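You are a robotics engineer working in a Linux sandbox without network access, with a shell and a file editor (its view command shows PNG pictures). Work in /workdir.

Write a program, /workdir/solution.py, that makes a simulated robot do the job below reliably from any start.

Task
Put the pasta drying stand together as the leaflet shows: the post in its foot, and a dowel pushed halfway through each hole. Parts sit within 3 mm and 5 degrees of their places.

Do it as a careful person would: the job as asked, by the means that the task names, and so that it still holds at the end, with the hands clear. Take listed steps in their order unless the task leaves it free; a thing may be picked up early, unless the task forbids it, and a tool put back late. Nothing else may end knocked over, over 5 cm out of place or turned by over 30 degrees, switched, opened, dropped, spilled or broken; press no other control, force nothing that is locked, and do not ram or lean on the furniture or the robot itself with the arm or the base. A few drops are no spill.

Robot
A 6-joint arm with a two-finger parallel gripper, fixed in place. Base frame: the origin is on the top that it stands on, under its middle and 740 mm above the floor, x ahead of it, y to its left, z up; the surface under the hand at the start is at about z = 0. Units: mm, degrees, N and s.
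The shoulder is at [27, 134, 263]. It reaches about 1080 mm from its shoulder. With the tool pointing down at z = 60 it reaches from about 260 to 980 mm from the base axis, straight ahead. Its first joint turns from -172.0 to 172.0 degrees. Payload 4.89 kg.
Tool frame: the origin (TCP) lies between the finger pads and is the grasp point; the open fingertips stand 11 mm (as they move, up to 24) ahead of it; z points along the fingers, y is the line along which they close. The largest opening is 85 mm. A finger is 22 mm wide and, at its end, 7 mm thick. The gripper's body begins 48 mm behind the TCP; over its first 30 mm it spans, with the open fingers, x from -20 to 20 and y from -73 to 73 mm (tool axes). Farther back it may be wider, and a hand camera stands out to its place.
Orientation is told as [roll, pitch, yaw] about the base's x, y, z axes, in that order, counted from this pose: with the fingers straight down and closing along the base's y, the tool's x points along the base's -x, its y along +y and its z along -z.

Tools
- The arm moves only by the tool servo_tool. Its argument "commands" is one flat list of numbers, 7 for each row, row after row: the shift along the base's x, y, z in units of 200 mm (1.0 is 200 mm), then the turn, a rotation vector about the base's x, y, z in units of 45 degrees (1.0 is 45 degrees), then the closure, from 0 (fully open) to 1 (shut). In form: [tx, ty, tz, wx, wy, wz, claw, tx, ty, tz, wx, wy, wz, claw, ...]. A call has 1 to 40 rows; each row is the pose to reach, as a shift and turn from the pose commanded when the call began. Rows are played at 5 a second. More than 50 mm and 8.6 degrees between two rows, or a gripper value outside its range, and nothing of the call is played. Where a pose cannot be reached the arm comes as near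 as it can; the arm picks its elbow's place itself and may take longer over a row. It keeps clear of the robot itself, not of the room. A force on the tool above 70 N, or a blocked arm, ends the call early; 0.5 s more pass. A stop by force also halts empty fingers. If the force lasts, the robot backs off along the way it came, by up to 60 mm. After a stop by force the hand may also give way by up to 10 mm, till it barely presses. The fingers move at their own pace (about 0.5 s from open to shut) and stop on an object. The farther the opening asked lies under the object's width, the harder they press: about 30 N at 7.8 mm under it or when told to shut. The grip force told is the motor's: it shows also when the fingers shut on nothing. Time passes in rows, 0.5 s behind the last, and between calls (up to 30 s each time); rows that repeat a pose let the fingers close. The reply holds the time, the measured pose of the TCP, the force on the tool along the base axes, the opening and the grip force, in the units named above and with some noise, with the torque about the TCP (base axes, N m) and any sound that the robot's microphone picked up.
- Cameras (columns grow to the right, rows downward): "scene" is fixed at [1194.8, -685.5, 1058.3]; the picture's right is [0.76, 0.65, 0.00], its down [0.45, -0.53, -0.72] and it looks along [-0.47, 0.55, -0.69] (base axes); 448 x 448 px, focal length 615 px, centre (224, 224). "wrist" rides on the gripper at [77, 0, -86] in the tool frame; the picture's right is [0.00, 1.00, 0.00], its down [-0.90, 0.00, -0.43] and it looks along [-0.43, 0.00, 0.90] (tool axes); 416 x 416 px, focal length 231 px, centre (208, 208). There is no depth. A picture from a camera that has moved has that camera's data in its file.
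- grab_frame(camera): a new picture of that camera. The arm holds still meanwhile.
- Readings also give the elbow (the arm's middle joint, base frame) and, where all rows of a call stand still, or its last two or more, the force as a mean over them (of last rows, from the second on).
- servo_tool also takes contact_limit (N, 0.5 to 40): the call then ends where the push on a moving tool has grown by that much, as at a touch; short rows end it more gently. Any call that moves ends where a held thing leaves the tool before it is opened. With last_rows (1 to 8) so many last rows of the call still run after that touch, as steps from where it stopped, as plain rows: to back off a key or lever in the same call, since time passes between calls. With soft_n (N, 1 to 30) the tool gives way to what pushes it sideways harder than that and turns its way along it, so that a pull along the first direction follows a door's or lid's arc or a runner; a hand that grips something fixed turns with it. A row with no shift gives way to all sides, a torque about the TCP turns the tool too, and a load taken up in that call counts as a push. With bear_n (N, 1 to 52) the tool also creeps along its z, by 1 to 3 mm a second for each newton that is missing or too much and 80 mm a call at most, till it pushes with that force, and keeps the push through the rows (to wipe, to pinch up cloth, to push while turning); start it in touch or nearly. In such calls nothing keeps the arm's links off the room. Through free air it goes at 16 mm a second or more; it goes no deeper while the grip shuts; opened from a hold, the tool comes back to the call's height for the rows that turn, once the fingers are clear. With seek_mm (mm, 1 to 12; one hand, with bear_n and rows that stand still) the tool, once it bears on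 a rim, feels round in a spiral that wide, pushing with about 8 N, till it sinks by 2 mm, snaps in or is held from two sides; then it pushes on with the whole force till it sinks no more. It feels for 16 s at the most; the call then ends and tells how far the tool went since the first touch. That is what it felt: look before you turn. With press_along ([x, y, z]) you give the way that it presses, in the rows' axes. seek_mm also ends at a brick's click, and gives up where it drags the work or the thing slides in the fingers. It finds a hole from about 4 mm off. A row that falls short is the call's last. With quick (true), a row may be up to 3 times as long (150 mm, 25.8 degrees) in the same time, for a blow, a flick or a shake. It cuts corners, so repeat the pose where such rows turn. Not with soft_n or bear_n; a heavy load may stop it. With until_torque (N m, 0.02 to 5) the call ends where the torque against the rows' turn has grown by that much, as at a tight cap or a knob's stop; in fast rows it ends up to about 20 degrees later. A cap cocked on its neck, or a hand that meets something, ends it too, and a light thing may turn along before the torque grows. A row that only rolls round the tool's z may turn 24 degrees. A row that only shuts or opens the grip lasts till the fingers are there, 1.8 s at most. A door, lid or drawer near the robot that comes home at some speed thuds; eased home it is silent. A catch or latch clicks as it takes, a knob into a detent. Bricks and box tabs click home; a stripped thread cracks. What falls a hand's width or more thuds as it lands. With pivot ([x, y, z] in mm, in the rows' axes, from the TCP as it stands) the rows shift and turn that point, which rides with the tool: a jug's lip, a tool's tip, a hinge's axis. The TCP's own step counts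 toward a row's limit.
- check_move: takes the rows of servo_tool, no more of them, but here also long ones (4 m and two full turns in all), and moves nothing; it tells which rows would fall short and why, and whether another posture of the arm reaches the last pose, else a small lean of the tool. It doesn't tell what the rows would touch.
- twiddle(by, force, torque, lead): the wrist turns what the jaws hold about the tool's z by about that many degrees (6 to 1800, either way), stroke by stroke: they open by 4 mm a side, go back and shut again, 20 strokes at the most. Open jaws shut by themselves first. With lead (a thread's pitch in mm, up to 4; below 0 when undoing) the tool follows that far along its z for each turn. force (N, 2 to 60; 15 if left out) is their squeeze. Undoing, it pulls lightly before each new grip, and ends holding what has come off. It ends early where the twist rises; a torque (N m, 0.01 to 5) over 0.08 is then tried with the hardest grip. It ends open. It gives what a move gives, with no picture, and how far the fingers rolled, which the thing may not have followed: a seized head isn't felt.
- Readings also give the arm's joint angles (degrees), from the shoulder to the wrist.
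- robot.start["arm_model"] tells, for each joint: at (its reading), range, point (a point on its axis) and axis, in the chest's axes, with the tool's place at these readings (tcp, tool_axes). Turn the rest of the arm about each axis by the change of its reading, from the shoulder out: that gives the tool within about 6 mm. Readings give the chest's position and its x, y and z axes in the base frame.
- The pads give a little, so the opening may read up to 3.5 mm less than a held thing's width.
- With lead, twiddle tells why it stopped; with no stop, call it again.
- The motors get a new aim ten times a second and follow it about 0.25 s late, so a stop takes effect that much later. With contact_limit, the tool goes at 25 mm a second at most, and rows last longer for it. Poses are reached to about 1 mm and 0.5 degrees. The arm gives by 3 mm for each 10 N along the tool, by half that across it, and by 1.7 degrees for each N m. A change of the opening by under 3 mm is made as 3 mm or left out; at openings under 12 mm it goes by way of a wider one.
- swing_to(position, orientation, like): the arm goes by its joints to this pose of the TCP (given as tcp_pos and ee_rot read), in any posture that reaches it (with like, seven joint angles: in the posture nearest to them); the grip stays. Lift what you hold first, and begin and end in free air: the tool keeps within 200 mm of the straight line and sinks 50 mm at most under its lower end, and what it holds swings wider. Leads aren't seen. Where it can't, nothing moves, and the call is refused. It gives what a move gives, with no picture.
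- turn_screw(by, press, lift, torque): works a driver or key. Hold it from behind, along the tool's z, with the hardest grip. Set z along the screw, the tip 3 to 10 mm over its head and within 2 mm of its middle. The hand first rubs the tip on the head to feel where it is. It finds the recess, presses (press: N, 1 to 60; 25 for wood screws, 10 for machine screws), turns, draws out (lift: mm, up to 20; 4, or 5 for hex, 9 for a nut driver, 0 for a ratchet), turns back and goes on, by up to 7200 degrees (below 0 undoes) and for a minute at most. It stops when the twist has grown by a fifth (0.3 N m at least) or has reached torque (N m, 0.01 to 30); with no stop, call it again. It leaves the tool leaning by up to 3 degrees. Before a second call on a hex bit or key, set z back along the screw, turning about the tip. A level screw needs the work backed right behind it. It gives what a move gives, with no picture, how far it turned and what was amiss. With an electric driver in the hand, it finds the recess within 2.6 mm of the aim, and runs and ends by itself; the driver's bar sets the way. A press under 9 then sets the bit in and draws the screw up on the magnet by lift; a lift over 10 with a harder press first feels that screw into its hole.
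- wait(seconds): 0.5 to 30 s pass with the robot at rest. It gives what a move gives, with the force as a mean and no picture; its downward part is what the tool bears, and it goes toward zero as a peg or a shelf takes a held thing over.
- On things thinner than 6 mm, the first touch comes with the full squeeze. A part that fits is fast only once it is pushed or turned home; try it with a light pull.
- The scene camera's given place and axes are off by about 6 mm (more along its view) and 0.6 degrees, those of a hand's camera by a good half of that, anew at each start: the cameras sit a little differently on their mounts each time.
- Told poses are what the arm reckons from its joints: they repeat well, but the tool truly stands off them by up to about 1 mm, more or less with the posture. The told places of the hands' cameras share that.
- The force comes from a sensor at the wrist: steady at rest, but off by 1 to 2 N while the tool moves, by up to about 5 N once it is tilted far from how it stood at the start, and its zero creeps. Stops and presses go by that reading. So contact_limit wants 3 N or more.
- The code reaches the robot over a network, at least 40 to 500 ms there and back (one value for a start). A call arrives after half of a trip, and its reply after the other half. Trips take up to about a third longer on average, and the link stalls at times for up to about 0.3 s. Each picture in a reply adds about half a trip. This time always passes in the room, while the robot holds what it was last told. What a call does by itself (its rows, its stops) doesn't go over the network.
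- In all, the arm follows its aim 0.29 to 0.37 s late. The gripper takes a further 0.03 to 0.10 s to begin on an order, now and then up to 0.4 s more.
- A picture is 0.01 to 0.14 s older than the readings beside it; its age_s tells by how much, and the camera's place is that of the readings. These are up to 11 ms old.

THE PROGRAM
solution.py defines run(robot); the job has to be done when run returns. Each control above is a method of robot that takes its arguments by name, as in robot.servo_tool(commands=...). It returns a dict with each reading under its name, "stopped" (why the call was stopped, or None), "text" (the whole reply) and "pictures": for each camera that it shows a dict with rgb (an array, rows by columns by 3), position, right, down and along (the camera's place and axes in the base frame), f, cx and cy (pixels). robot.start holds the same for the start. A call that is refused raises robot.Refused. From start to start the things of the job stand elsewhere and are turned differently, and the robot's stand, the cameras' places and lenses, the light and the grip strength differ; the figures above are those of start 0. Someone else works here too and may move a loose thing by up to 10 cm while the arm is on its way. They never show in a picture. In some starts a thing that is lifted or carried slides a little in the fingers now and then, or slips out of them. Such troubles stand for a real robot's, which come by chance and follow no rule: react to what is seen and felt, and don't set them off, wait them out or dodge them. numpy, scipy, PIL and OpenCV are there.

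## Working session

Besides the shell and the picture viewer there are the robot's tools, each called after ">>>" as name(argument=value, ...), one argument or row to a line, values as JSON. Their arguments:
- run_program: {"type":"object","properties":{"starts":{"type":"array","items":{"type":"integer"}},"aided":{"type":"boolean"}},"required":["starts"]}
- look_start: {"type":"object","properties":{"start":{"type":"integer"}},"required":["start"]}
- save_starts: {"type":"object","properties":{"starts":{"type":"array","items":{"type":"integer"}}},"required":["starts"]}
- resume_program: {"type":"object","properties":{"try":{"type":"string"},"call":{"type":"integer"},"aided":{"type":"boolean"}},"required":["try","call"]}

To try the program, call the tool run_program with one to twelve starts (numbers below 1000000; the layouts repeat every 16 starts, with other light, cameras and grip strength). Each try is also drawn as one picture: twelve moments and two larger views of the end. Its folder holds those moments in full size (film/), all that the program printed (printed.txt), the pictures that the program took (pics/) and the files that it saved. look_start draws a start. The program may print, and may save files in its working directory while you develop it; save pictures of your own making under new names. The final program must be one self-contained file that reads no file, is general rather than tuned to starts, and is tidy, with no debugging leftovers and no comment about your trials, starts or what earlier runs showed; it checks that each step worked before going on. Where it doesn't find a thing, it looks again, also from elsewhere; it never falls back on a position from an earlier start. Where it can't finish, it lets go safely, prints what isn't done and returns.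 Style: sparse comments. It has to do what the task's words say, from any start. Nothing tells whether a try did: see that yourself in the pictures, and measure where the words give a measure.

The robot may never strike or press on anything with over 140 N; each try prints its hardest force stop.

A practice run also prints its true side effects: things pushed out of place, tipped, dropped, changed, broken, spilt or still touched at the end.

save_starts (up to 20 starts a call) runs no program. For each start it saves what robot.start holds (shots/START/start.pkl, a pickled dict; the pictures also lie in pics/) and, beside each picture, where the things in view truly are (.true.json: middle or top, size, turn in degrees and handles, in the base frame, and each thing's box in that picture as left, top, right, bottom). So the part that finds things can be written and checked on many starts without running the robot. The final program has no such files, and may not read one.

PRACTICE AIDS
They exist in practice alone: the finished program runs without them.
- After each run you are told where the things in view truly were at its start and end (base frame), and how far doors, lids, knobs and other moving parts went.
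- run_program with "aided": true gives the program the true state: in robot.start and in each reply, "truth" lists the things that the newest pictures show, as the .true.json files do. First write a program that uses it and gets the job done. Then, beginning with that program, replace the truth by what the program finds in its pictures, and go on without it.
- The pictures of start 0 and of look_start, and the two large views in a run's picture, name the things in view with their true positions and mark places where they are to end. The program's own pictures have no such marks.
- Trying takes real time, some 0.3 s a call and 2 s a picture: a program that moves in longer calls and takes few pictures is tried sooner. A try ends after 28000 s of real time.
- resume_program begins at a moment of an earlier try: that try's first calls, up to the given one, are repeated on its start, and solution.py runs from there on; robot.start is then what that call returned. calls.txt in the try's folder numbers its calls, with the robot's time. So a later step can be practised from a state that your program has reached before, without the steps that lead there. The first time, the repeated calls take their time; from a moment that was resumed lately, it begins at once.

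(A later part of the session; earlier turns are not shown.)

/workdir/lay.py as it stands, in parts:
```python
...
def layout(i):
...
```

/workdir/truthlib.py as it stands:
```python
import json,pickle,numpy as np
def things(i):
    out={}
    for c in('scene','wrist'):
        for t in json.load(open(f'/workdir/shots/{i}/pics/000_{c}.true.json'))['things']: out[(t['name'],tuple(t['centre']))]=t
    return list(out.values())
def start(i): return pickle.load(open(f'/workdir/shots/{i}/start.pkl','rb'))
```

```bash
cd /workdir; cat src/p5_fit.py src/p6_arm.py
```

```text
def lathe(*profile):
    """Points of a turned shape round the z axis, from (height, radius) pairs."""
    return np.vstack([heading(np.arange(0, 360, 7.5)) * radius + height * Z for height, radius in profile])


def hole_pose(k):
    """A hole's frame in the post's: origin on the post's axis, x along the hole."""
    return level_pose(HOLES[k][0] * Z, HOLES[k][1])


class Model:
    """A part as convex solids, whose joint outline is seen, and openings (rim points, facing) in it."""

    def __init__(self, solids, openings=(), contrast=None):
        self.solids, self.openings, self.contrast = solids, openings, contrast

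    def outline(self, view, T):
        """Points of the part's edges in its own frame, and their normals in the picture, away from the wood."""
        eye = place(inverse(T), view.eye)
        rims = [rim for rim, facing in self.openings if unit(eye - rim.mean(0)) @ facing > 0.55]
        hulls, points, normals = [], [], []
        for i, shape in enumerate(self.solids + rims):
            solid = i < len(self.solids)
            uv = np.clip(view.pixels(place(T, shape)), -5000, 5000)
            order = cv2.convexHull(uv.astype(np.float32), returnPoints=False)[:, 0]
            hulls.append(uv[order].astype(np.float32))
            ring = np.append(order, order[0])
            sides = np.diff(uv[ring], axis=0)
            lengths = np.append(0, np.cumsum(np.linalg.norm(sides, axis=1)))
            at = np.linspace(0, lengths[-1], int(np.clip(lengths[-1] / (3 if solid else 2), 12, 400)), endpoint=False)
            normal = unit(sides[np.searchsorted(lengths, at, "right") - 1][:, ::-1] * (1, -1) + 1e-9)
            points.append(np.column_stack([np.interp(at, lengths, column) for column in shape[ring].T]))
            normals.append(normal if solid else -normal)
        for i, j in itertools.permutations(range(len(self.solids)), 2):
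            bare = [cv2.pointPolygonTest(hulls[j], tuple(uv), True) < -1.5 for uv in view.pixels(place(T, points[i]))]
            points[i], normals[i] = points[i][bare], normals[i][bare]
        return np.vstack(points), np.vstack(normals)

    def edges(self, view, T, reach):
        """Outline points in plain sight, the edge found near each, its normal and whether it is a clear one."""
        points, normals = self.outline(view, T)
        uv = view.pixels(place(T, points))
        steps = np.arange(-reach - 1.5, reach + 1.51, 0.5)
        across = uv[:, None] + normals[:, None] * steps[:, None]
        along = normals[:, None, ::-1] * (0.7, -0.7)
        profile, seen = view.sample(view.rgb, np.stack([across - along, across, across + along]))
        keep = seen.all((0, 2))
        profile = profile.mean(0)[keep]
        strength, steps = self.contrast(view, profile[:, :-4], profile[:, 4:]), steps[2:-2]
        best = np.argmax((strength * np.exp(-0.25 * (steps / reach) ** 2))[:, 1:-1], 1) + 1
        before, peak, after = (strength[np.arange(len(best)), best + i] for i in (-1, 0, 1))
        offset = steps[best] + 0.25 * np.clip((before - after) / np.minimum(before - 2 * peak + after, -1e-6), -2, 2)
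        return points[keep], uv[keep] + normals[keep] * offset[:, None], normals[keep], peak > 1


def paler(view, inside, outside):
    weights = np.float32([0.1, 0.35, 0.55])
    return (inside - outside) @ weights / (4 + 0.03 * np.mean(inside @ weights if inside.size else 0))


def unlike(view, inside, outside):
    return np.linalg.norm(inside - outside, axis=-1) / 14


def off_the_post(view, inside, outside):
    """A change of colour with the post's dark red on its inner side."""
    colour = np.log(inside.astype(np.float32) + 10) - view.table
    own = ramp(redness(colour), 0.05, 0.2)
    return unlike(view, inside, outside) * (0.2 + 0.8 * own)


def square(half, height):
    return box_corners((-half, half), (-half, half), (height,))


def bore_rims():
    rim = lathe((14.6, 5.4))
    return [(place(T, rim), T[:3, 2]) for k in range(len(HOLES)) for side in (90, -90)
            for T in [hole_pose(k) @ pose(rotation=turn(side * Y))]]


POST_TRUNK = lathe((SHOULDER, POST_R), (117.5, POST_R), (122, 7))
POST_KNOB = lathe((122, 7.3), (132, 12.6), (POST_HALF, 7))
POST_TENON = np.vstack([square(TENON, SHOULDER), square(TENON, 2 - POST_HALF), square(TENON - 2, -POST_HALF)])
POST = Model([POST_TRUNK, POST_KNOB, POST_TENON], bore_rims(), off_the_post)
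SEATED_POST = Model([POST_TRUNK, POST_KNOB], bore_rims(), off_the_post)
DISC = Model([lathe((FOOT_TOP - 1.5, FOOT_R))], contrast=paler)
FOOT = Model(DISC.solids, [(square(SOCKET + 0.5, FOOT_TOP - 1), Z)], paler)
DOWEL_SHAPE = lathe((-DOWEL_HALF, 4), (1.2 - DOWEL_HALF, DOWEL_R), (DOWEL_HALF - 1.2, DOWEL_R), (DOWEL_HALF, 4))
DOWEL = Model([DOWEL_SHAPE], contrast=paler)
LEAFLET = Model([np.array([(x, y, z) for x in (-210, 210) for y, z in ((0, 0), (156, 265))], float)], contrast=paler)


def misfits(view, T, found, camera=None):
    points, uv, normals, _ = found
    return np.sum((view.pixels(place(T, points), camera) - uv) * normals, 1)


def fit(model, views, T, frame, spread, reaches=(5, 3, 2)):
    """Moves pose T onto the edges in the views. spread: how far it may be off along and about the axes of frame.
    Returns the pose and the share of the visible outline that lies on an edge."""
    spread, local = np.append(spread, 0.2), inverse(frame) @ T
    x = np.zeros(7)

    def moved(x):
        return frame @ nudge(x[:6] * spread[:6]) @ local

    for reach in reaches:
        found = [model.edges(view, moved(x), reach) for view in views]

        def errors(x):
            return np.concatenate([misfits(view, moved(x), f) + x[6] * spread[6] for view, f in zip(views, found)])

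        good = np.concatenate([f[3] for f in found])
        if good.sum() < 10:
            return T, 0.0
        scale = 0.25 * reach

        def softened(x):
            e = errors(x)[good] / scale
            return np.append(np.sign(e) * np.sqrt(np.log1p(e * e)) * scale, 0.7 * x)

        x = least_squares(softened, x, diff_step=1e-3, max_nfev=12).x
    return moved(x), float(np.mean(good & (np.abs(errors(x)) < 1)))


def fit_mount(views, mount, foot):
    """The hand camera's true place on the tool and the foot's pose, from several views of the foot."""
    spread = np.array([6, 6, 6, 1, 1, 1, 20, 20, 0.5, 0.1, 0.1, 10, 0.3])
    x = np.zeros(13)

    def poses(x):
        return mount @ nudge(x[:6] * spread[:6]), foot @ nudge(x[6:12] * spread[6:12])

    for reach in (12, 8, 5, 3, 2, 2):
        model = FOOT if reach < 6 else DISC
        for view in views:
            view.set_mount(poses(x)[0])
        found = [model.edges(view, poses(x)[1], reach) for view in views]
        good = np.concatenate([f[3] for f in found])

        def errors(x):
            camera, T = poses(x)
            return np.concatenate([misfits(v, T, f, v.tool @ camera) for v, f in zip(views, found)]) + x[12] * spread[12]

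        def softened(x):
            e = errors(x)[good] / (0.25 * reach)
            return np.append(np.sign(e) * np.sqrt(np.log1p(e * e)) * 0.25 * reach, 1.5 * x)

        x = least_squares(softened, x, diff_step=1e-3, max_nfev=15).x
    return (*poses(x), float(np.mean(good & (np.abs(errors(x)) < 1))))


def hand_turn(yaw, lean, roll=0.0):
    """The tool pointing down, with the camera looking towards yaw, the fingers leaning that way, rolled about it."""
    return turn(yaw * Z) @ turn(roll * X) @ turn(-lean * Y) @ DOWN


class Arm:
    """Moves the tool and takes pictures."""

    def __init__(self, robot):
        self.robot, self.reply = robot, robot.start
        self.kin = Kinematics(robot.start)
        self.room = Room(self.kin)
        self.goal = self.tool
        self.opening = FULL_OPENING
        self.load = None
        self.mount = inverse(self.tool) @ camera_pose(robot.start["pictures"]["wrist"])

    @property
    def tool(self):
        return tool_pose(self.reply)

    @property
    def joints(self):
        return np.delete(self.reply["joint angles"], 2)

    @property
    def width(self):
        return self.reply["grip_width"]

    def play(self, poses, learn=0.5, **options):
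        """Runs through the poses; False if the arm was stopped. learn: how much of a miss to make up for later."""
        poses = list(poses)
        while poses:
            spins = [turn_between(self.goal, T) for T in poses[:40]]
            count = next((i for i, spin in enumerate(spins) if np.linalg.norm(spin) > 150), len(spins))
            rows = [np.r_[(T[:3, 3] - self.goal[:3, 3]) / 200, spin / 45, 1 - self.opening / FULL_OPENING]
                    for T, spin in zip(poses[:count], spins)]
            self.reply = self.robot.servo_tool(commands=[float(v) for v in np.concatenate(rows)], **options)
            self.goal, poses = poses[count - 1], poses[count:]
            miss, twist = self.tool[:3, 3] - self.goal[:3, 3], turn_between(self.goal, self.tool)
            if self.reply["stopped"] or np.linalg.norm(miss) > 8 or np.linalg.norm(twist) > 4:
                self.goal = self.tool
                return False
            if not poses:
                self.goal = pose(self.goal[:3, 3] + learn * miss, turn(learn * twist) @ self.goal[:3, :3])
        return True

    def slide(self, *corners, step=25.0, **options):
        """Straight moves through the corners."""
        poses = [T for a, b in zip((self.goal,) + corners, corners) for T in line(a, b, step)]
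        return self.play(poses + poses[-1:], **options)

    def travel(self, T):
        """A planned move through free air."""
        goal = self.kin.solve(T)[0]
        way = None if np.isnan(goal).any() else self.room.route(self.joints, goal, self.width, self.load)
        if way is None:
            raise Trouble("no free way for the arm")
        step, angle = (42, 7.5) if self.load is None else (28, 5.5)
        fine = np.vstack([np.linspace(a, b, 4, endpoint=False) for a, b in zip(way, way[1:])])
        poses, last, before = [], self.goal, self.goal
        for ahead in list(self.kin.forward(fine)[0]) + [T]:
            if (np.linalg.norm(ahead[:3, 3] - last[:3, 3]) > step
                    or np.linalg.norm(turn_between(last, ahead)) > angle) and before is not last:
                poses += line(last, before, 45, 8)
                last = before
            before = ahead
        if not self.play(poses + line(last, T, 15, 3) + [T]):
            raise Trouble("the arm was stopped on its way (%s)" % self.reply["stopped"])

    def set_opening(self, opening):
        self.opening = opening
        self.play([self.goal] * 3, learn=0)

    def force(self):
        return np.array(self.reply.get("mean force", self.reply["ft_force"]))

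    def look(self):
        return View(self.robot.grab_frame(camera="wrist")["pictures"]["wrist"], self.mount, self.tool, self.width)

    def overview(self):
        picture = self.robot.grab_frame(camera="scene")["pictures"]["scene"]
        return View(picture, camera_pose(picture))

    def look_at(self, target, distances, leans=(-10, 5, -25), yaws=np.arange(0, 360, 15), rolls=(0, 15, -15), drop=-0.38):
        """Takes a picture of the target from the handiest free place. Earlier options are preferred."""
        ray = self.mount[:3, :3] @ unit(np.array([0, drop, 1]))
        options, costs = [], []
        for (i, distance), (j, lean), (k, roll), yaw in itertools.product(
                enumerate(distances), enumerate(leans), enumerate(rolls), yaws):
            R = hand_turn(yaw, lean, roll)
            options.append(pose(target - R @ (self.mount[:3, 3] + distance * ray), R))
            costs.append(400 * (i + j + (k > 0)))
        q = self.kin.solve(options)
        gaps = self.room.clearance(q, self.width, self.load)
        costs = np.where(gaps > 22, costs + self.room.effort(self.joints, q) + 15 * np.maximum(50 - gaps, 0), np.inf)
        for best in np.argsort(costs)[:4]:
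            if costs[best] < np.inf and self.room.route(self.joints, q[best], self.width, self.load) is not None:
                self.travel(options[best])
                return self.look()
        return None
```

```bash
cd /workdir; cat solution.py lay.py feas.py dbg.py; ls runs runs/014_start36 runs/014_start36/*; cat runs/014_start36/out.txt; cat runs/014_start36/printed.txt
```

```text
import sys; sys.path.insert(0,'/workdir')
from full import *
import feas, pickle
from lay import *
def run(robot):
    arm=Arm(robot); G=robot.grab_frame; last={}
    def grab(camera):
        last['g']=G(camera=camera); return last['g']
    robot.grab_frame=grab; log=[]; f=open('out.txt','w')
    p=robot.start['pictures']['scene']; v=View(p,camera_pose(p)); _,c=spot_foot(v,v.point_at(v.centre,0),700)
    names={t['name']:t for t in robot.start['truth']}
    i=min(range(16),key=lambda i:min(np.linalg.norm(np.subtract(t['centre'],names['round foot']['centre'])) for t in layout(i)['round foot']))
    L,r=feas.room(i); room=arm.room; room.leaflet,room.wall=r.leaflet,r.wall
    def rec(tag,v):
        print(tag,v is not None,arm.joints,arm.tool[:3,3],file=f,flush=True)
        if v is not None: log.append((tag,arm.reply,last['g']['pictures']['wrist'],last['g'].get('truth')))
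    arm.slide(shifted(arm.goal,(400-arm.goal[2,3])*Z),step=40)
    room.ceiling=300
    sc=robot.grab_frame(camera='scene')['pictures']['scene']
    W=room.wall[:3,:3]
    for x,y in ((250,120),(250,-120),(-250,-120),(-250,120)):
        rec('survey',arm.look_at(c+W@[x,y,0],(600,530,470)))
    rec('leaflet',arm.look_at(place(room.leaflet,[0,0,40]),(520,450),leans=(0,15,-15),yaws=azimuth(room.leaflet[:3,1])+np.array([-30,-15,0,15,30,165,180,195])))
    room.ceiling=36; P=np.array(L['drilled post'][0]['centre'])
    if P[2]>100: room.rods=[(P*(1,1,0),P*(1,1,2),20)]
    y0=azimuth(c-arm.kin.base)
    for dy,lean,d in ((-110,-10,300),(-60,15,230),(-10,-30,260),(40,-10,200),(90,12,280),(130,-10,230)):
        rec('cal',arm.look_at(c+28*Z,(d,d+60,d+130),leans=(lean,-10),yaws=y0+dy+np.array([-15,0,15])))
    for k in range(2):
        if P[2]>100: rec('post',arm.look_at(P+20*Z,(290,350),leans=(25,15,35),yaws=y0+(-45,45)[k]+np.array([-15,0,15,180])))
        else: rec('post',arm.look_at(P,(230,290),leans=((0,-20)[k],-10),yaws=L['drilled post'][0]['yaw']+np.array([-10,0,10,170,180,190])))
    D=np.array([d['centre'] for d in L['dowel']]); D=D[np.argsort(np.linalg.norm(D,axis=1))]
    for d in (D[1],D[-2]): rec('rest',arm.look_at(d,(340,400)))
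    pickle.dump(dict(layout=i,start=robot.start,scene=sc,log=log),open('log.pkl','wb'))
import sys; sys.path.insert(0,'/workdir')
from truthlib import *
import os
def layout(i):
    T={}
    for j in range(i%16,80,16):
        if os.path.exists(f'/workdir/shots/{j}'):
            for t in things(j):
                k=[k for k in T if k[0]==t['name'] and np.linalg.norm(np.subtract(k[1],t['centre']))<8]
                if not k: T[(t['name'],tuple(t['centre']))]=t
    out={}
    for t in T.values(): out.setdefault(t['name'],[]).append(t)
    return out
# wall: direction of the normal pointing into the wall, offset
WALL={0:(90,545),1:(-135,345),2:(180,345),3:(-135,345),4:(180,345),5:(180,345),6:(180,345),7:(-90,345),8:(180,345),9:(180,345),10:(90,245),11:(180,345),12:(-45,345),13:(-90,345),14:(90,245),15:(-45,345)}
from lay import *
from full import *
np.set_printoptions(precision=0,suppress=True,linewidth=220)
K=Kinematics(start(0))
GUESS={1:(309,-639,138),5:(-125,-767,69),6:(-245,-850,92),7:(820,-242,180),8:(-215,-640,90)}
def room(i):
    L=layout(i); r=Room(K)
    l=[*L['leaflet'][0]['centre'][:2],L['leaflet'][0]['yaw']] if 'leaflet' in L else GUESS[i]
    r.leaflet=level_pose([*l[:2],0],l[2])@pose((0,-96,0))
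    a,o=WALL[i]; r.wall=level_pose(heading(a)*o,a-90)
    return L,r
def grip(point,az,lean,roll=0,ahead=15):
    R=turn(az*Z)@turn(roll*X)@turn(-lean*Y)@DOWN
    return pose(point-ahead*R[:,2],R)
def rodpose(c,az): return pose(c,turn(az*Z)@turn(90*Y))
if __name__=='__main__':
  for i in range(16):
    L,r=room(i); f=L['round foot'][0]; c=np.array([*f['centre'][:2],0.])
    print('L',i,'r',np.hypot(c[0]-60,c[1]).round())
    for lean,Lg,near in((25,178,48),(20,145,55),(12,105,70)):
        r.rods=[(c,c+275*Z,17)]
        out=[]
        for k in range(6):
            res=[]
            for h in(127,247):
              best='  -  '
              for roll in (0,12,-12,24,-24):
                for az in (f['yaw']+30*k,f['yaw']+30*k+180):
                  u=heading(az)
                  T0=grip(c+h*Z-u*(Lg+70),az,lean,roll)
                  held=rod_spheres(inverse(T0)@rodpose(c+h*Z-u*200,az),130,5)
                  r0=r.work_clearance([T0,grip(c+h*Z-u*max(near,Lg-130),az,lean,roll)],10,held)
                  if r0>12 and best=='  -  ': best='%2d:%2d'%(abs(roll),r0)
              res.append(best)
            out.append('/'.join(res))
        r.rods=[]; o2=[]
        for d in L['dowel']:
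            best='-'
            for roll in (0,8,-8,16,-16):
              for sg in(0,180):
                az=d['yaw']+sg; cc=np.array(d['centre'],float); T=grip(cc-(Lg-130)*heading(az),az,lean,roll)
                if r.work_clearance([shifted(T,70*Z),T],32)>12 and best=='-': best=str(abs(roll))
            o2.append(best)
        print('  ',lean,'  '.join(out),'   picks',*o2)
from full import *
import pickle
np.set_printoptions(precision=2,suppress=True,linewidth=220)
def draw(view,items,scale=2,gamma=.7,crop=None,reach=2):
    im=cv2.resize((255*(view.rgb[...,::-1]/255)**gamma).astype(np.uint8),None,fx=scale,fy=scale,interpolation=cv2.INTER_CUBIC)
    cs,_=cv2.findContours(cv2.resize(view.clear,None,fx=scale,fy=scale,interpolation=cv2.INTER_NEAREST),cv2.RETR_LIST,cv2.CHAIN_APPROX_SIMPLE); cv2.drawContours(im,cs,-1,(255,255,0),1)
    for m,T in items:
        P,uv,n,g=m.edges(view,T,reach); q=view.pixels(place(T,P))
        for a,b,ok in zip(q,uv,g):
            a=tuple(np.round((a+.5)*scale-.5).astype(int)); b=tuple(np.round((b+.5)*scale-.5).astype(int))
            cv2.line(im,a,b,(0,0,255) if ok else (0,0,0),1); cv2.circle(im,a,1,(0,255,0) if ok else (255,0,0),-1)
    if crop: im=im[int(crop[1]*scale):int(crop[3]*scale),int(crop[0]*scale):int(crop[2]*scale)]
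    return im
def save(ims,cols,name='/workdir/view/a.png'):
    h=max(i.shape[0] for i in ims); w=max(i.shape[1] for i in ims)
    ims=[cv2.copyMakeBorder(i,0,h-i.shape[0],0,w-i.shape[1],0) for i in ims]
    while len(ims)%cols: ims.append(ims[0]*0)
    cv2.imwrite(name,np.vstack([np.hstack(ims[k:k+cols]) for k in range(0,len(ims),cols)]))
def logview(l,mount): return View(l[2],mount,tool_pose(l[1]),l[1]['grip_width'])
def show(T): return np.r_[T[:3,3],azimuth(T[:3,0]),azimuth(T[:3,2]),np.degrees(np.arccos(T[2,2]))]
runs/014_start36/calls.txt
runs/014_start36/film.png
runs/014_start36/log.pkl
runs/014_start36/out.txt
runs/014_start36/printed.txt
runs/014_start36/solution.py

runs:
002_start1
003_start0
004_start0
005_start1
006_start1
007_start1
008_start1
009_start1
010_start1
012_start14
013_start36
013_start37
014_start36
014_start37

runs/014_start36:
calls.txt
film
film.png
log.pkl
out.txt
pics
printed.txt
solution.py

runs/014_start36/film:
00_0s.png
01_2s.png
02_8s.png
03_15s.png
04_22s.png
05_27s.png
06_27s.png
07_33s.png
08_40s.png
09_45s.png
10_51s.png
11_52s.png

runs/014_start36/pics:
000_scene.json
000_scene.png
000_wrist.json
000_wrist.png
002_scene.json
002_scene.png
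004_wrist.json
004_wrist.png
007_wrist.json
007_wrist.png
009_wrist.json
009_wrist.png
012_wrist.json
012_wrist.png
014_wrist.json
014_wrist.png
017_wrist.json
017_wrist.png
019_wrist.json
019_wrist.png
022_wrist.json
022_wrist.png
024_wrist.json
024_wrist.png
027_wrist.json
027_wrist.png
029_wrist.json
029_wrist.png
032_wrist.json
032_wrist.png
034_wrist.json
034_wrist.png
037_wrist.json
037_wrist.png
041_wrist.json
041_wrist.png
survey True [-104.   -7.   88.   74.   97.  -44.] [  61. -418.  499.]
survey True [-98. -10.  89.  71.  84.  36.] [ 162. -398.  500.]
survey True [-92.  27.  52.  87.  85. 148.] [ 187. -717.  499.]
survey True [-107.   23.   58.   90.   87.  164.] [   4. -702.  500.]
leaflet True [-103.   24.   65.  102.   95.  110.] [   7. -724.  457.]
cal True [-110.   16.  104.  116.   81.   68.] [  37. -570.  230.]
cal True [-93.  21. 110. 137. 104.  65.] [ 106. -574.  182.]
cal True [-101.   52.   55.   78.   86.    7.] [  80. -694.  150.]
cal True [-91.  36.  89. 117.  95. -32.] [ 164. -635.  130.]
cal True [-101.   16.  106.  121.   78.  -93.] [ 136. -570.  228.]
cal True [ -86.   19.  116.  140.   99. -118.] [ 195. -526.  159.]
post True [-109.   14.  120.  134.   90.  -29.] [  28. -505.  159.]
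post True [-103.   30.   98.  109.   98.  -22.] [  36. -549.  132.]
rest True [-86.  -8. 123. 105.  89.   4.] [ 218. -347.  261.]
rest True [-97.  35.  74. 117.  84. 143.] [ 126. -759.  261.]
```

>>> run_program(
  starts=[38,39,40,41,42,43,44],
  aided=true,
)

```text
start 38: the program ran to its end; ended at 66 s after 34 calls; force stops 0; side effects: none; picture: runs/015_start38/film.png
truly, at the start (base frame, mm): round foot middle [223.0, -566.0, 14.0], turned 86.0 degrees; drilled post middle [-28.0, -589.0, 17.0], turned 79.0 degrees; dowel middle [254.0, -821.0, 21.0], turned 119.0 degrees; dowel middle [213.0, -844.0, 21.0], turned 119.0 degrees; dowel middle [174.0, -866.0, 21.0], turned 119.0 degrees; dowel middle [188.0, -291.0, 21.0], turned 100.0 degrees; dowel middle [142.0, -300.0, 21.0], turned 100.0 degrees; dowel middle [98.0, -308.0, 21.0], turned 100.0 degrees; leaflet middle [-246.0, -826.0, 133.0], turned 91.0 degrees
truly, at the end (base frame, mm): round foot middle [223.0, -566.0, 14.0], turned 86.0 degrees; drilled post middle [-28.0, -589.0, 17.0], turned 79.0 degrees; dowel middle [254.0, -821.0, 21.0], turned 119.0 degrees; dowel middle [213.0, -844.0, 21.0], turned 119.0 degrees; dowel middle [174.0, -866.0, 21.0], turned 119.0 degrees; dowel middle [188.0, -291.0, 21.0], turned 100.0 degrees; dowel middle [142.0, -300.0, 21.0], turned 100.0 degrees; dowel middle [98.0, -308.0, 21.0], turned 100.0 degrees; dowel rest middle [213.0, -844.0, 11.0], turned 119.0 degrees; leaflet middle [-246.0, -826.0, 133.0], turned 91.0 degrees

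start 39: the program ran to its end; ended at 58 s after 32 calls; force stops 0; side effects: none; picture: runs/015_start39/film.png
truly, at the start (base frame, mm): round foot middle [555.0, 16.0, 14.0], turned -73.0 degrees; drilled post middle [448.0, -201.0, 17.0], turned 46.0 degrees; dowel middle [809.0, 246.0, 21.0], turned -163.0 degrees; dowel middle [823.0, 201.0, 21.0], turned -163.0 degrees; dowel middle [836.0, 158.0, 21.0], turned -163.0 degrees; dowel middle [354.0, 277.0, 21.0], turned 165.0 degrees; dowel middle [342.0, 232.0, 21.0], turned 165.0 degrees; dowel middle [330.0, 189.0, 21.0], turned 165.0 degrees; dowel rest middle [342.0, 232.0, 11.0], turned 165.0 degrees
truly, at the end (base frame, mm): round foot middle [555.0, 16.0, 14.0], turned -73.0 degrees; drilled post middle [448.0, -201.0, 17.0], turned 46.0 degrees; dowel middle [809.0, 246.0, 21.0], turned -163.0 degrees; dowel middle [823.0, 201.0, 21.0], turned -163.0 degrees; dowel middle [836.0, 158.0, 21.0], turned -163.0 degrees; dowel middle [354.0, 277.0, 21.0], turned 165.0 degrees; dowel middle [342.0, 232.0, 21.0], turned 165.0 degrees; dowel middle [330.0, 189.0, 21.0], turned 165.0 degrees; dowel rest middle [822.0, 202.0, 11.0], turned -163.0 degrees; leaflet middle [826.0, -249.0, 133.0], turned -180.0 degrees

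start 40: the program ran to its end; ended at 50 s after 31 calls; force stops 0; side effects: none; picture: runs/015_start40/film.png
truly, at the start (base frame, mm): round foot middle [5.0, -553.0, 14.0], turned -92.0 degrees; drilled post middle [267.0, -344.0, 17.0], turned 9.0 degrees; dowel middle [132.0, -839.0, 21.0], turned 89.0 degrees; dowel middle [85.0, -838.0, 21.0], turned 89.0 degrees; dowel middle [40.0, -837.0, 21.0], turned 89.0 degrees; dowel middle [183.0, -294.0, 21.0], turned 90.0 degrees; dowel middle [136.0, -294.0, 21.0], turned 90.0 degrees; dowel middle [91.0, -294.0, 21.0], turned 90.0 degrees; leaflet middle [-198.0, -654.0, 133.0], turned 90.0 degrees; dowel rest middle [85.0, -838.0, 11.0], turned 89.0 degrees; post block middle [-5.0, -360.0, 13.0], turned 90.0 degrees
truly, at the end (base frame, mm): round foot middle [5.0, -553.0, 14.0], turned -92.0 degrees; drilled post middle [267.0, -344.0, 17.0], turned 9.0 degrees; dowel middle [132.0, -839.0, 21.0], turned 89.0 degrees; dowel middle [85.0, -838.0, 21.0], turned 89.0 degrees; dowel middle [40.0, -837.0, 21.0], turned 89.0 degrees; dowel middle [183.0, -294.0, 21.0], turned 90.0 degrees; dowel middle [136.0, -294.0, 21.0], turned 90.0 degrees; dowel middle [91.0, -294.0, 21.0], turned 90.0 degrees; dowel rest middle [85.0, -838.0, 11.0], turned 89.0 degrees; leaflet middle [-198.0, -654.0, 133.0], turned 90.0 degrees

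start 41: the program ran to its end; ended at 64 s after 32 calls; force stops 0; side effects: none; picture: runs/015_start41/film.png
truly, at the start (base frame, mm): round foot middle [143.0, -531.0, 14.0], turned 83.0 degrees; drilled post middle [-53.0, -414.0, 17.0], turned -152.0 degrees; dowel middle [267.0, -788.0, 21.0], turned 81.0 degrees; dowel middle [220.0, -780.0, 21.0], turned 81.0 degrees; dowel middle [176.0, -773.0, 21.0], turned 81.0 degrees; dowel middle [273.0, -235.0, 21.0], turned 84.0 degrees; dowel middle [226.0, -230.0, 21.0], turned 84.0 degrees; dowel middle [182.0, -225.0, 21.0], turned 84.0 degrees; dowel rest middle [221.0, -780.0, 11.0], turned 81.0 degrees; post block middle [-5.0, -310.0, 13.0], turned 90.0 degrees; dowel rest middle [227.0, -230.0, 11.0], turned 84.0 degrees
truly, at the end (base frame, mm): round foot middle [143.0, -531.0, 14.0], turned 83.0 degrees; drilled post middle [-53.0, -414.0, 17.0], turned -152.0 degrees; dowel middle [267.0, -788.0, 21.0], turned 81.0 degrees; dowel middle [220.0, -780.0, 21.0], turned 81.0 degrees; dowel middle [176.0, -773.0, 21.0], turned 81.0 degrees; dowel middle [273.0, -235.0, 21.0], turned 84.0 degrees; dowel middle [226.0, -230.0, 21.0], turned 84.0 degrees; dowel middle [182.0, -225.0, 21.0], turned 84.0 degrees; dowel rest middle [221.0, -780.0, 11.0], turned 81.0 degrees; leaflet middle [-164.0, -838.0, 133.0], turned 102.0 degrees

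start 42: the program ran to its end; ended at 66 s after 33 calls; force stops 0; side effects: none; picture: runs/015_start42/film.png
truly, at the start (base frame, mm): round foot middle [537.0, -108.0, 14.0], turned -83.0 degrees; drilled post middle [686.0, -30.0, 17.0], turned 165.0 degrees; dowel middle [312.0, -385.0, 21.0], turned -10.0 degrees; dowel middle [320.0, -339.0, 21.0], turned -10.0 degrees; dowel middle [328.0, -295.0, 21.0], turned -10.0 degrees; dowel middle [854.0, -313.0, 21.0], turned -9.0 degrees; dowel middle [861.0, -266.0, 21.0], turned -9.0 degrees; dowel middle [869.0, -222.0, 21.0], turned -9.0 degrees; orzo jar middle [930.0, 195.0, 63.0], turned 10.0 degrees; post block middle [740.0, -95.0, 13.0], turned 0.0 degrees; leaflet middle [372.0, 115.0, 133.0], turned -3.0 degrees
truly, at the end (base frame, mm): round foot middle [537.0, -108.0, 14.0], turned -83.0 degrees; drilled post middle [686.0, -30.0, 17.0], turned 165.0 degrees; dowel middle [312.0, -385.0, 21.0], turned -10.0 degrees; dowel middle [320.0, -339.0, 21.0], turned -10.0 degrees; dowel middle [328.0, -295.0, 21.0], turned -10.0 degrees; dowel middle [854.0, -313.0, 21.0], turned -9.0 degrees; dowel middle [861.0, -266.0, 21.0], turned -9.0 degrees; dowel middle [869.0, -222.0, 21.0], turned -9.0 degrees; dowel rest middle [861.0, -267.0, 11.0], turned -9.0 degrees; post block middle [740.0, -95.0, 13.0], turned 0.0 degrees

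start 43: the program ran to its end; ended at 59 s after 31 calls; force stops 0; side effects: none; picture: runs/015_start43/film.png
truly, at the start (base frame, mm): round foot middle [7.0, -538.0, 14.0], turned 91.0 degrees; drilled post middle [173.0, -525.0, 17.0], turned 49.0 degrees; dowel middle [105.0, -777.0, 21.0], turned 102.0 degrees; dowel middle [59.0, -787.0, 21.0], turned 102.0 degrees; dowel middle [15.0, -796.0, 21.0], turned 102.0 degrees; dowel middle [293.0, -280.0, 21.0], turned 86.0 degrees; dowel middle [246.0, -277.0, 21.0], turned 86.0 degrees; dowel middle [201.0, -274.0, 21.0], turned 86.0 degrees; dowel rest middle [247.0, -277.0, 11.0], turned 86.0 degrees; dowel rest middle [60.0, -787.0, 11.0], turned 102.0 degrees; post block middle [-5.0, -360.0, 13.0], turned 90.0 degrees
truly, at the end (base frame, mm): round foot middle [7.0, -538.0, 14.0], turned 91.0 degrees; drilled post middle [173.0, -525.0, 17.0], turned 49.0 degrees; dowel middle [105.0, -777.0, 21.0], turned 102.0 degrees; dowel middle [59.0, -787.0, 21.0], turned 102.0 degrees; dowel middle [15.0, -796.0, 21.0], turned 102.0 degrees; dowel middle [293.0, -280.0, 21.0], turned 86.0 degrees; dowel middle [246.0, -277.0, 21.0], turned 86.0 degrees; dowel middle [201.0, -274.0, 21.0], turned 86.0 degrees; dowel rest middle [60.0, -787.0, 11.0], turned 102.0 degrees; leaflet middle [-176.0, -867.0, 133.0], turned 88.0 degrees

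start 44: the program ran to its end; ended at 49 s after 32 calls; force stops 0; side effects: none; picture: runs/015_start44/film.png
truly, at the start (base frame, mm): round foot middle [278.0, 494.0, 14.0], turned 69.0 degrees; drilled post middle [507.0, 479.0, 17.0], turned 139.0 degrees; dowel middle [460.0, 735.0, 21.0], turned -136.0 degrees; dowel middle [493.0, 701.0, 21.0], turned -136.0 degrees; dowel middle [524.0, 669.0, 21.0], turned -136.0 degrees; dowel middle [-2.0, 382.0, 21.0], turned -131.0 degrees; dowel middle [33.0, 350.0, 21.0], turned -131.0 degrees; dowel middle [67.0, 321.0, 21.0], turned -131.0 degrees; post block middle [258.0, 251.0, 13.0], turned -135.0 degrees; leaflet middle [660.0, 353.0, 133.0], turned -144.0 degrees; dowel rest middle [33.0, 351.0, 11.0], turned -131.0 degrees; dowel rest middle [493.0, 702.0, 11.0], turned -136.0 degrees
truly, at the end (base frame, mm): round foot middle [278.0, 494.0, 14.0], turned 69.0 degrees; drilled post middle [507.0, 479.0, 17.0], turned 139.0 degrees; dowel middle [460.0, 735.0, 21.0], turned -136.0 degrees; dowel middle [493.0, 701.0, 21.0], turned -136.0 degrees; dowel middle [524.0, 669.0, 21.0], turned -136.0 degrees; dowel middle [-2.0, 382.0, 21.0], turned -131.0 degrees; dowel middle [33.0, 350.0, 21.0], turned -131.0 degrees; dowel middle [67.0, 321.0, 21.0], turned -131.0 degrees; dowel rest middle [493.0, 702.0, 11.0], turned -136.0 degrees; leaflet middle [660.0, 353.0, 133.0], turned -144.0 degrees
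```

>>> run_program(
  starts=[45,46,47,48,49,50,51],
  aided=true,
)

```text
start 45: the program ran to its end; ended at 66 s after 32 calls; force stops 0; side effects: none; picture: runs/016_start45/film.png
truly, at the start (base frame, mm): round foot middle [562.0, 171.0, 14.0], turned -157.0 degrees; drilled post middle [582.0, -15.0, 17.0], turned -78.0 degrees; dowel middle [863.0, 144.0, 21.0], turned -174.0 degrees; dowel middle [867.0, 97.0, 21.0], turned -174.0 degrees; dowel middle [872.0, 53.0, 21.0], turned -174.0 degrees; dowel middle [303.0, 291.0, 21.0], turned 175.0 degrees; dowel middle [300.0, 244.0, 21.0], turned 175.0 degrees; dowel middle [296.0, 199.0, 21.0], turned 175.0 degrees; dowel rest middle [300.0, 244.0, 11.0], turned 175.0 degrees
truly, at the end (base frame, mm): round foot middle [562.0, 171.0, 14.0], turned -157.0 degrees; drilled post middle [582.0, -15.0, 17.0], turned -78.0 degrees; dowel middle [863.0, 144.0, 21.0], turned -174.0 degrees; dowel middle [867.0, 97.0, 21.0], turned -174.0 degrees; dowel middle [872.0, 53.0, 21.0], turned -174.0 degrees; dowel middle [303.0, 291.0, 21.0], turned 175.0 degrees; dowel middle [300.0, 244.0, 21.0], turned 175.0 degrees; dowel middle [296.0, 199.0, 21.0], turned 175.0 degrees; dowel rest middle [867.0, 98.0, 11.0], turned -174.0 degrees; leaflet middle [705.0, -217.0, 133.0], turned -176.0 degrees

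start 46: the program ran to its end; ended at 85 s after 33 calls; force stops 0; side effects: none; picture: runs/016_start46/film.png
truly, at the start (base frame, mm): round foot middle [533.0, -296.0, 14.0], turned -22.0 degrees; drilled post middle [780.0, -345.0, 17.0], turned 71.0 degrees; dowel middle [271.0, -396.0, 21.0], turned 3.0 degrees; dowel middle [269.0, -349.0, 21.0], turned 3.0 degrees; dowel middle [267.0, -304.0, 21.0], turned 3.0 degrees; dowel middle [827.0, -277.0, 21.0], turned 2.0 degrees; dowel middle [825.0, -230.0, 21.0], turned 2.0 degrees; dowel middle [824.0, -185.0, 21.0], turned 2.0 degrees; leaflet middle [418.0, 11.0, 133.0], turned -6.0 degrees; post block middle [740.0, -95.0, 13.0], turned 0.0 degrees; dowel rest middle [825.0, -231.0, 11.0], turned 2.0 degrees
truly, at the end (base frame, mm): round foot middle [533.0, -296.0, 14.0], turned -22.0 degrees; drilled post middle [780.0, -345.0, 17.0], turned 71.0 degrees; dowel middle [271.0, -396.0, 21.0], turned 3.0 degrees; dowel middle [269.0, -349.0, 21.0], turned 3.0 degrees; dowel middle [267.0, -304.0, 21.0], turned 3.0 degrees; dowel middle [827.0, -277.0, 21.0], turned 2.0 degrees; dowel middle [825.0, -230.0, 21.0], turned 2.0 degrees; dowel middle [824.0, -185.0, 21.0], turned 2.0 degrees; post block middle [740.0, -95.0, 13.0], turned 0.0 degrees; dowel rest middle [825.0, -231.0, 11.0], turned 2.0 degrees; leaflet middle [476.0, -35.0, 133.0], turned -2.0 degrees; orzo jar middle [930.0, 195.0, 63.0], turned 10.0 degrees

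start 47: the program ran to its end; ended at 51 s after 32 calls; force stops 0; side effects: none; picture: runs/016_start47/film.png
truly, at the start (base frame, mm): round foot middle [317.0, 460.0, 14.0], turned -29.0 degrees; drilled post middle [367.0, 223.0, 17.0], turned -46.0 degrees; dowel middle [456.0, 678.0, 21.0], turned -123.0 degrees; dowel middle [495.0, 652.0, 21.0], turned -123.0 degrees; dowel middle [533.0, 627.0, 21.0], turned -123.0 degrees; dowel middle [19.0, 394.0, 21.0], turned -142.0 degrees; dowel middle [48.0, 357.0, 21.0], turned -142.0 degrees; dowel middle [75.0, 321.0, 21.0], turned -142.0 degrees; post block middle [258.0, 251.0, 13.0], turned -135.0 degrees; orzo jar middle [329.0, -88.0, 63.0], turned -125.0 degrees
truly, at the end (base frame, mm): round foot middle [317.0, 460.0, 14.0], turned -29.0 degrees; drilled post middle [367.0, 223.0, 17.0], turned -46.0 degrees; dowel middle [456.0, 678.0, 21.0], turned -123.0 degrees; dowel middle [495.0, 652.0, 21.0], turned -123.0 degrees; dowel middle [533.0, 627.0, 21.0], turned -123.0 degrees; dowel middle [19.0, 394.0, 21.0], turned -142.0 degrees; dowel middle [48.0, 357.0, 21.0], turned -142.0 degrees; dowel middle [75.0, 321.0, 21.0], turned -142.0 degrees; dowel rest middle [495.0, 652.0, 11.0], turned -123.0 degrees; leaflet middle [766.0, 508.0, 133.0], turned -144.0 degrees

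start 48: the program ran to its end; ended at 54 s after 33 calls; force stops 0; side effects: none; picture: runs/016_start48/film.png
truly, at the start (base frame, mm): round foot middle [587.0, 197.0, 14.0], turned 179.0 degrees; drilled post middle [648.0, -54.0, 17.0], turned 46.0 degrees; dowel middle [344.0, 51.0, 21.0], turned 20.0 degrees; dowel middle [327.0, 95.0, 21.0], turned 20.0 degrees; dowel middle [312.0, 137.0, 21.0], turned 20.0 degrees; dowel middle [851.0, -8.0, 21.0], turned 1.0 degrees; dowel middle [850.0, 39.0, 21.0], turned 1.0 degrees; dowel middle [850.0, 84.0, 21.0], turned 1.0 degrees; leaflet middle [241.0, 337.0, 133.0], turned -2.0 degrees
truly, at the end (base frame, mm): round foot middle [587.0, 197.0, 14.0], turned 179.0 degrees; drilled post middle [648.0, -54.0, 17.0], turned 46.0 degrees; dowel middle [344.0, 51.0, 21.0], turned 20.0 degrees; dowel middle [327.0, 95.0, 21.0], turned 20.0 degrees; dowel middle [312.0, 137.0, 21.0], turned 20.0 degrees; dowel middle [851.0, -8.0, 21.0], turned 1.0 degrees; dowel middle [850.0, 39.0, 21.0], turned 1.0 degrees; dowel middle [850.0, 84.0, 21.0], turned 1.0 degrees; dowel rest middle [850.0, 38.0, 11.0], turned 1.0 degrees; post block middle [740.0, 205.0, 13.0], turned 0.0 degrees

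start 49: the program ran to its end; ended at 51 s after 32 calls; force stops 0; side effects: none; picture: runs/016_start49/film.png
truly, at the start (base frame, mm): round foot middle [393.0, -391.0, 14.0], turned -126.0 degrees; drilled post middle [525.0, -237.0, 143.0], turned 35.0 degrees; dowel middle [712.0, -489.0, 21.0], turned 136.0 degrees; dowel middle [680.0, -524.0, 21.0], turned 136.0 degrees; dowel middle [649.0, -556.0, 21.0], turned 136.0 degrees; dowel middle [430.0, -54.0, 21.0], turned 114.0 degrees; dowel middle [387.0, -73.0, 21.0], turned 114.0 degrees; dowel middle [346.0, -91.0, 21.0], turned 114.0 degrees; leaflet middle [309.0, -639.0, 133.0], turned 138.0 degrees; post block middle [251.0, -258.0, 13.0], turned 135.0 degrees
truly, at the end (base frame, mm): round foot middle [393.0, -391.0, 14.0], turned -126.0 degrees; drilled post middle [525.0, -237.0, 143.0], turned 35.0 degrees; dowel middle [712.0, -489.0, 21.0], turned 136.0 degrees; dowel middle [680.0, -524.0, 21.0], turned 136.0 degrees; dowel middle [649.0, -556.0, 21.0], turned 136.0 degrees; dowel middle [430.0, -54.0, 21.0], turned 114.0 degrees; dowel middle [387.0, -73.0, 21.0], turned 114.0 degrees; dowel middle [346.0, -91.0, 21.0], turned 114.0 degrees; dowel rest middle [680.0, -523.0, 11.0], turned 136.0 degrees; leaflet middle [309.0, -639.0, 133.0], turned 138.0 degrees

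start 50: the program crashed; ended at 26 s after 13 calls; force stops 0; side effects: none; picture: runs/016_start50/film.png
truly, at the start (base frame, mm): round foot middle [112.0, -574.0, 14.0], turned 78.0 degrees; drilled post middle [-103.0, -414.0, 17.0], turned 5.0 degrees; dowel middle [263.0, -832.0, 21.0], turned 102.0 degrees; dowel middle [216.0, -841.0, 21.0], turned 102.0 degrees; dowel middle [173.0, -850.0, 21.0], turned 102.0 degrees; dowel middle [230.0, -307.0, 21.0], turned 102.0 degrees; dowel middle [184.0, -317.0, 21.0], turned 102.0 degrees; dowel middle [140.0, -326.0, 21.0], turned 102.0 degrees; dowel rest middle [217.0, -841.0, 11.0], turned 102.0 degrees; dowel rest middle [184.0, -317.0, 11.0], turned 102.0 degrees; post block middle [-5.0, -360.0, 13.0], turned 90.0 degrees
truly, at the end (base frame, mm): round foot middle [112.0, -574.0, 14.0], turned 78.0 degrees; drilled post middle [-103.0, -414.0, 17.0], turned 5.0 degrees; dowel middle [263.0, -832.0, 21.0], turned 102.0 degrees; dowel middle [216.0, -841.0, 21.0], turned 102.0 degrees; dowel middle [173.0, -850.0, 21.0], turned 102.0 degrees; dowel middle [230.0, -307.0, 21.0], turned 102.0 degrees; dowel middle [184.0, -317.0, 21.0], turned 102.0 degrees; dowel middle [140.0, -326.0, 21.0], turned 102.0 degrees; leaflet middle [-171.0, -810.0, 133.0], turned 82.0 degrees; post block middle [-5.0, -360.0, 13.0], turned 90.0 degrees; dowel rest middle [217.0, -841.0, 11.0], turned 102.0 degrees; dowel rest middle [184.0, -317.0, 11.0], turned 102.0 degrees
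Traceback (most recent call last):
  File "solution.py", line 28, in run
    rec('cal',arm.look_at(c+28*Z,(d,d+60,d+130),leans=(lean,-10),yaws=y0+dy+np.array([-15,0,15])))
              ~~~~~~~~~~~^^^^^^^^^^^^^^^^^^^^^^^^^^^^^^^^^^^^^^^^^^^^^^^^^^^^^^^^^^^^^^^^^^^^^^^^
  File "/workdir/full.py", line 706, in look_at
    self.travel(options[best])
    ~~~~~~~~~~~^^^^^^^^^^^^^^^
  File "/workdir/full.py", line 676, in travel
    raise Trouble("the arm was stopped on its way (%s)" % self.reply["stopped"])
full.Trouble: the arm was stopped on its way (None)

start 51: the program ran to its end; ended at 50 s after 33 calls; force stops 0; side effects: none; picture: runs/016_start51/film.png
truly, at the start (base frame, mm): round foot middle [540.0, -581.0, 14.0], turned -136.0 degrees; drilled post middle [440.0, -31.0, 17.0], turned -127.0 degrees; dowel middle [678.0, -324.0, 21.0], turned 166.0 degrees; dowel middle [666.0, -370.0, 21.0], turned 166.0 degrees; dowel middle [655.0, -413.0, 21.0], turned 166.0 degrees; dowel middle [358.0, -99.0, 21.0], turned 135.0 degrees; dowel middle [325.0, -133.0, 21.0], turned 135.0 degrees; dowel middle [293.0, -164.0, 21.0], turned 135.0 degrees; dowel rest middle [325.0, -132.0, 11.0], turned 135.0 degrees; post block middle [251.0, -258.0, 13.0], turned 135.0 degrees; dowel rest middle [666.0, -369.0, 11.0], turned 166.0 degrees
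truly, at the end (base frame, mm): round foot middle [540.0, -581.0, 14.0], turned -136.0 degrees; drilled post middle [440.0, -31.0, 17.0], turned -127.0 degrees; dowel middle [678.0, -324.0, 21.0], turned 166.0 degrees; dowel middle [666.0, -370.0, 21.0], turned 166.0 degrees; dowel middle [655.0, -413.0, 21.0], turned 166.0 degrees; dowel middle [358.0, -99.0, 21.0], turned 135.0 degrees; dowel middle [325.0, -133.0, 21.0], turned 135.0 degrees; dowel middle [293.0, -164.0, 21.0], turned 135.0 degrees; dowel rest middle [666.0, -369.0, 11.0], turned 166.0 degrees; dowel rest middle [325.0, -132.0, 11.0], turned 135.0 degrees; post block middle [251.0, -258.0, 13.0], turned 135.0 degrees
```

```bash
cd /workdir; cat runs/016_start50/out.txt; cut -c1-300 runs/016_start50/calls.txt | tail -8; grep -c False runs/01[456]*/out.txt; grep False runs/01[456]*/out.txt; python3 -c "
from lay import *
for i in range(16): print(i,[t['centre'] for t in layout(i)['round foot']],[t['centre'] for t in layout(i)['drilled post']])"
```

```text
survey True [-101.   -7.   88.   75.   98.  -56.] [  76. -423.  499.]
survey True [-95.  -2.  82.  71.  86.  25.] [ 175. -442.  499.]
survey True [-93.  31.  45.  84.  84. 147.] [ 176. -739.  499.]
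survey True [-107.   26.   52.   88.   87.  163.] [  -6. -724.  499.]
leaflet True [-100.   42.   32.   82.  103.   57.] [  -3. -794.  466.]
6 8.5 s grab_frame
7 13.6 s servo_tool
8 13.7 s grab_frame
9 16.0 s servo_tool
10 16.1 s grab_frame
11 22.3 s servo_tool
12 22.4 s grab_frame
13 25.8 s servo_tool
runs/014_start36/out.txt:0
runs/014_start37/out.txt:0
runs/015_start38/out.txt:0
runs/015_start39/out.txt:0
runs/015_start40/out.txt:1
runs/015_start41/out.txt:0
runs/015_start42/out.txt:0
runs/015_start43/out.txt:1
runs/015_start44/out.txt:0
runs/016_start45/out.txt:0
runs/016_start46/out.txt:0
runs/016_start47/out.txt:0
runs/016_start48/out.txt:0
runs/016_start49/out.txt:0
runs/016_start50/out.txt:0
runs/016_start51/out.txt:0
runs/015_start40/out.txt:cal False [-106.   18.   68.   90.  105.   74.] [ -41. -639.  466.]
runs/015_start43/out.txt:cal False [-105.   30.   54.  100.   91.  -88.] [ -15. -773.  458.]
0 [[587.0, 197.0, 14.0]] [[648.0, -54.0, 17.0]]
1 [[393.0, -391.0, 14.0]] [[525.0, -237.0, 143.0]]
2 [[112.0, -574.0, 14.0]] [[-103.0, -414.0, 17.0]]
3 [[540.0, -581.0, 14.0]] [[440.0, -31.0, 17.0]]
4 [[125.0, -552.0, 14.0]] [[19.0, -447.0, 17.0]]
5 [[196.0, -569.0, 14.0]] [[242.0, -289.0, 17.0]]
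6 [[223.0, -566.0, 14.0]] [[-28.0, -589.0, 17.0]]
7 [[555.0, 17.0, 14.0]] [[448.0, -201.0, 17.0]]
8 [[5.0, -553.0, 14.0]] [[267.0, -344.0, 17.0]]
9 [[143.0, -531.0, 14.0]] [[-53.0, -414.0, 17.0]]
10 [[537.0, -108.0, 14.0]] [[686.0, -30.0, 17.0]]
11 [[7.0, -538.0, 14.0]] [[173.0, -525.0, 17.0]]
12 [[278.0, 494.0, 14.0]] [[508.0, 479.0, 17.0]]
13 [[562.0, 171.0, 14.0]] [[582.0, -15.0, 17.0]]
14 [[533.0, -296.0, 14.0]] [[780.0, -345.0, 17.0]]
15 [[317.0, 460.0, 14.0]] [[367.0, 223.0, 17.0]]
```

```bash
cd /workdir; cp solution.py collect.py; cat > solution.py <<'E'
def run(robot):
    print(robot.start['text']); print(robot.start['joint angles'])
E
```

```text
(no output)
```

>>> resume_program(
  try="runs/016_start50",
  call=13,
  aided=true,
)

```text
start 50: the program ran to its end; ended at 26 s after 0 calls; force stops 0; side effects: none; picture: runs/017_start50/film.png
truly, at the start (base frame, mm): round foot middle [112.0, -574.0, 14.0], turned 78.0 degrees; drilled post middle [-103.0, -414.0, 17.0], turned 5.0 degrees; dowel middle [263.0, -832.0, 21.0], turned 102.0 degrees; dowel middle [216.0, -841.0, 21.0], turned 102.0 degrees; dowel middle [173.0, -850.0, 21.0], turned 102.0 degrees; dowel middle [230.0, -307.0, 21.0], turned 102.0 degrees; dowel middle [184.0, -317.0, 21.0], turned 102.0 degrees; dowel middle [140.0, -326.0, 21.0], turned 102.0 degrees; dowel rest middle [217.0, -841.0, 11.0], turned 102.0 degrees; dowel rest middle [184.0, -317.0, 11.0], turned 102.0 degrees; post block middle [-5.0, -360.0, 13.0], turned 90.0 degrees
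truly, at the end (base frame, mm): round foot middle [112.0, -574.0, 14.0], turned 78.0 degrees; drilled post middle [-103.0, -414.0, 17.0], turned 5.0 degrees; dowel middle [263.0, -832.0, 21.0], turned 102.0 degrees; dowel middle [216.0, -841.0, 21.0], turned 102.0 degrees; dowel middle [173.0, -850.0, 21.0], turned 102.0 degrees; dowel middle [230.0, -307.0, 21.0], turned 102.0 degrees; dowel middle [184.0, -317.0, 21.0], turned 102.0 degrees; dowel middle [140.0, -326.0, 21.0], turned 102.0 degrees; leaflet middle [-171.0, -810.0, 133.0], turned 82.0 degrees; post block middle [-5.0, -360.0, 13.0], turned 90.0 degrees; dowel rest middle [217.0, -841.0, 11.0], turned 102.0 degrees; dowel rest middle [184.0, -317.0, 11.0], turned 102.0 degrees
time_s: 25.8
tcp_pos: [20.7, -609.0, 273.2]
ee_rot: [0.9, 5.8, -176.2]
ft_force: [-0.4, 0.1, 0.4]
ft_torque: [-0.03, -0.03, 0.03]
grip_width: 85.2
grasp_force: 0.0
joint angles: [-108.7, 18.3, 0.0, 94.2, 111.1, 84.4, 67.5]
elbow: [23.9, -128.9, 666.9]
out of reach, approached as far as the arm can: row 12 (row 12: the arm would meet the robot's body; short by 39.0 mm and 4.0 degrees)
joints allow a turn about the tool's z of: [100.0, -240.0]
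chest position: [0.2, -0.0, 263.1]
chest axes: [[1.0, 0.0, 0.0], [0.0, 1.0, 0.0], [0.0, 0.0, 1.0]]
[-108.7, 18.3, 0.0, 94.2, 111.1, 84.4, 67.5]
```

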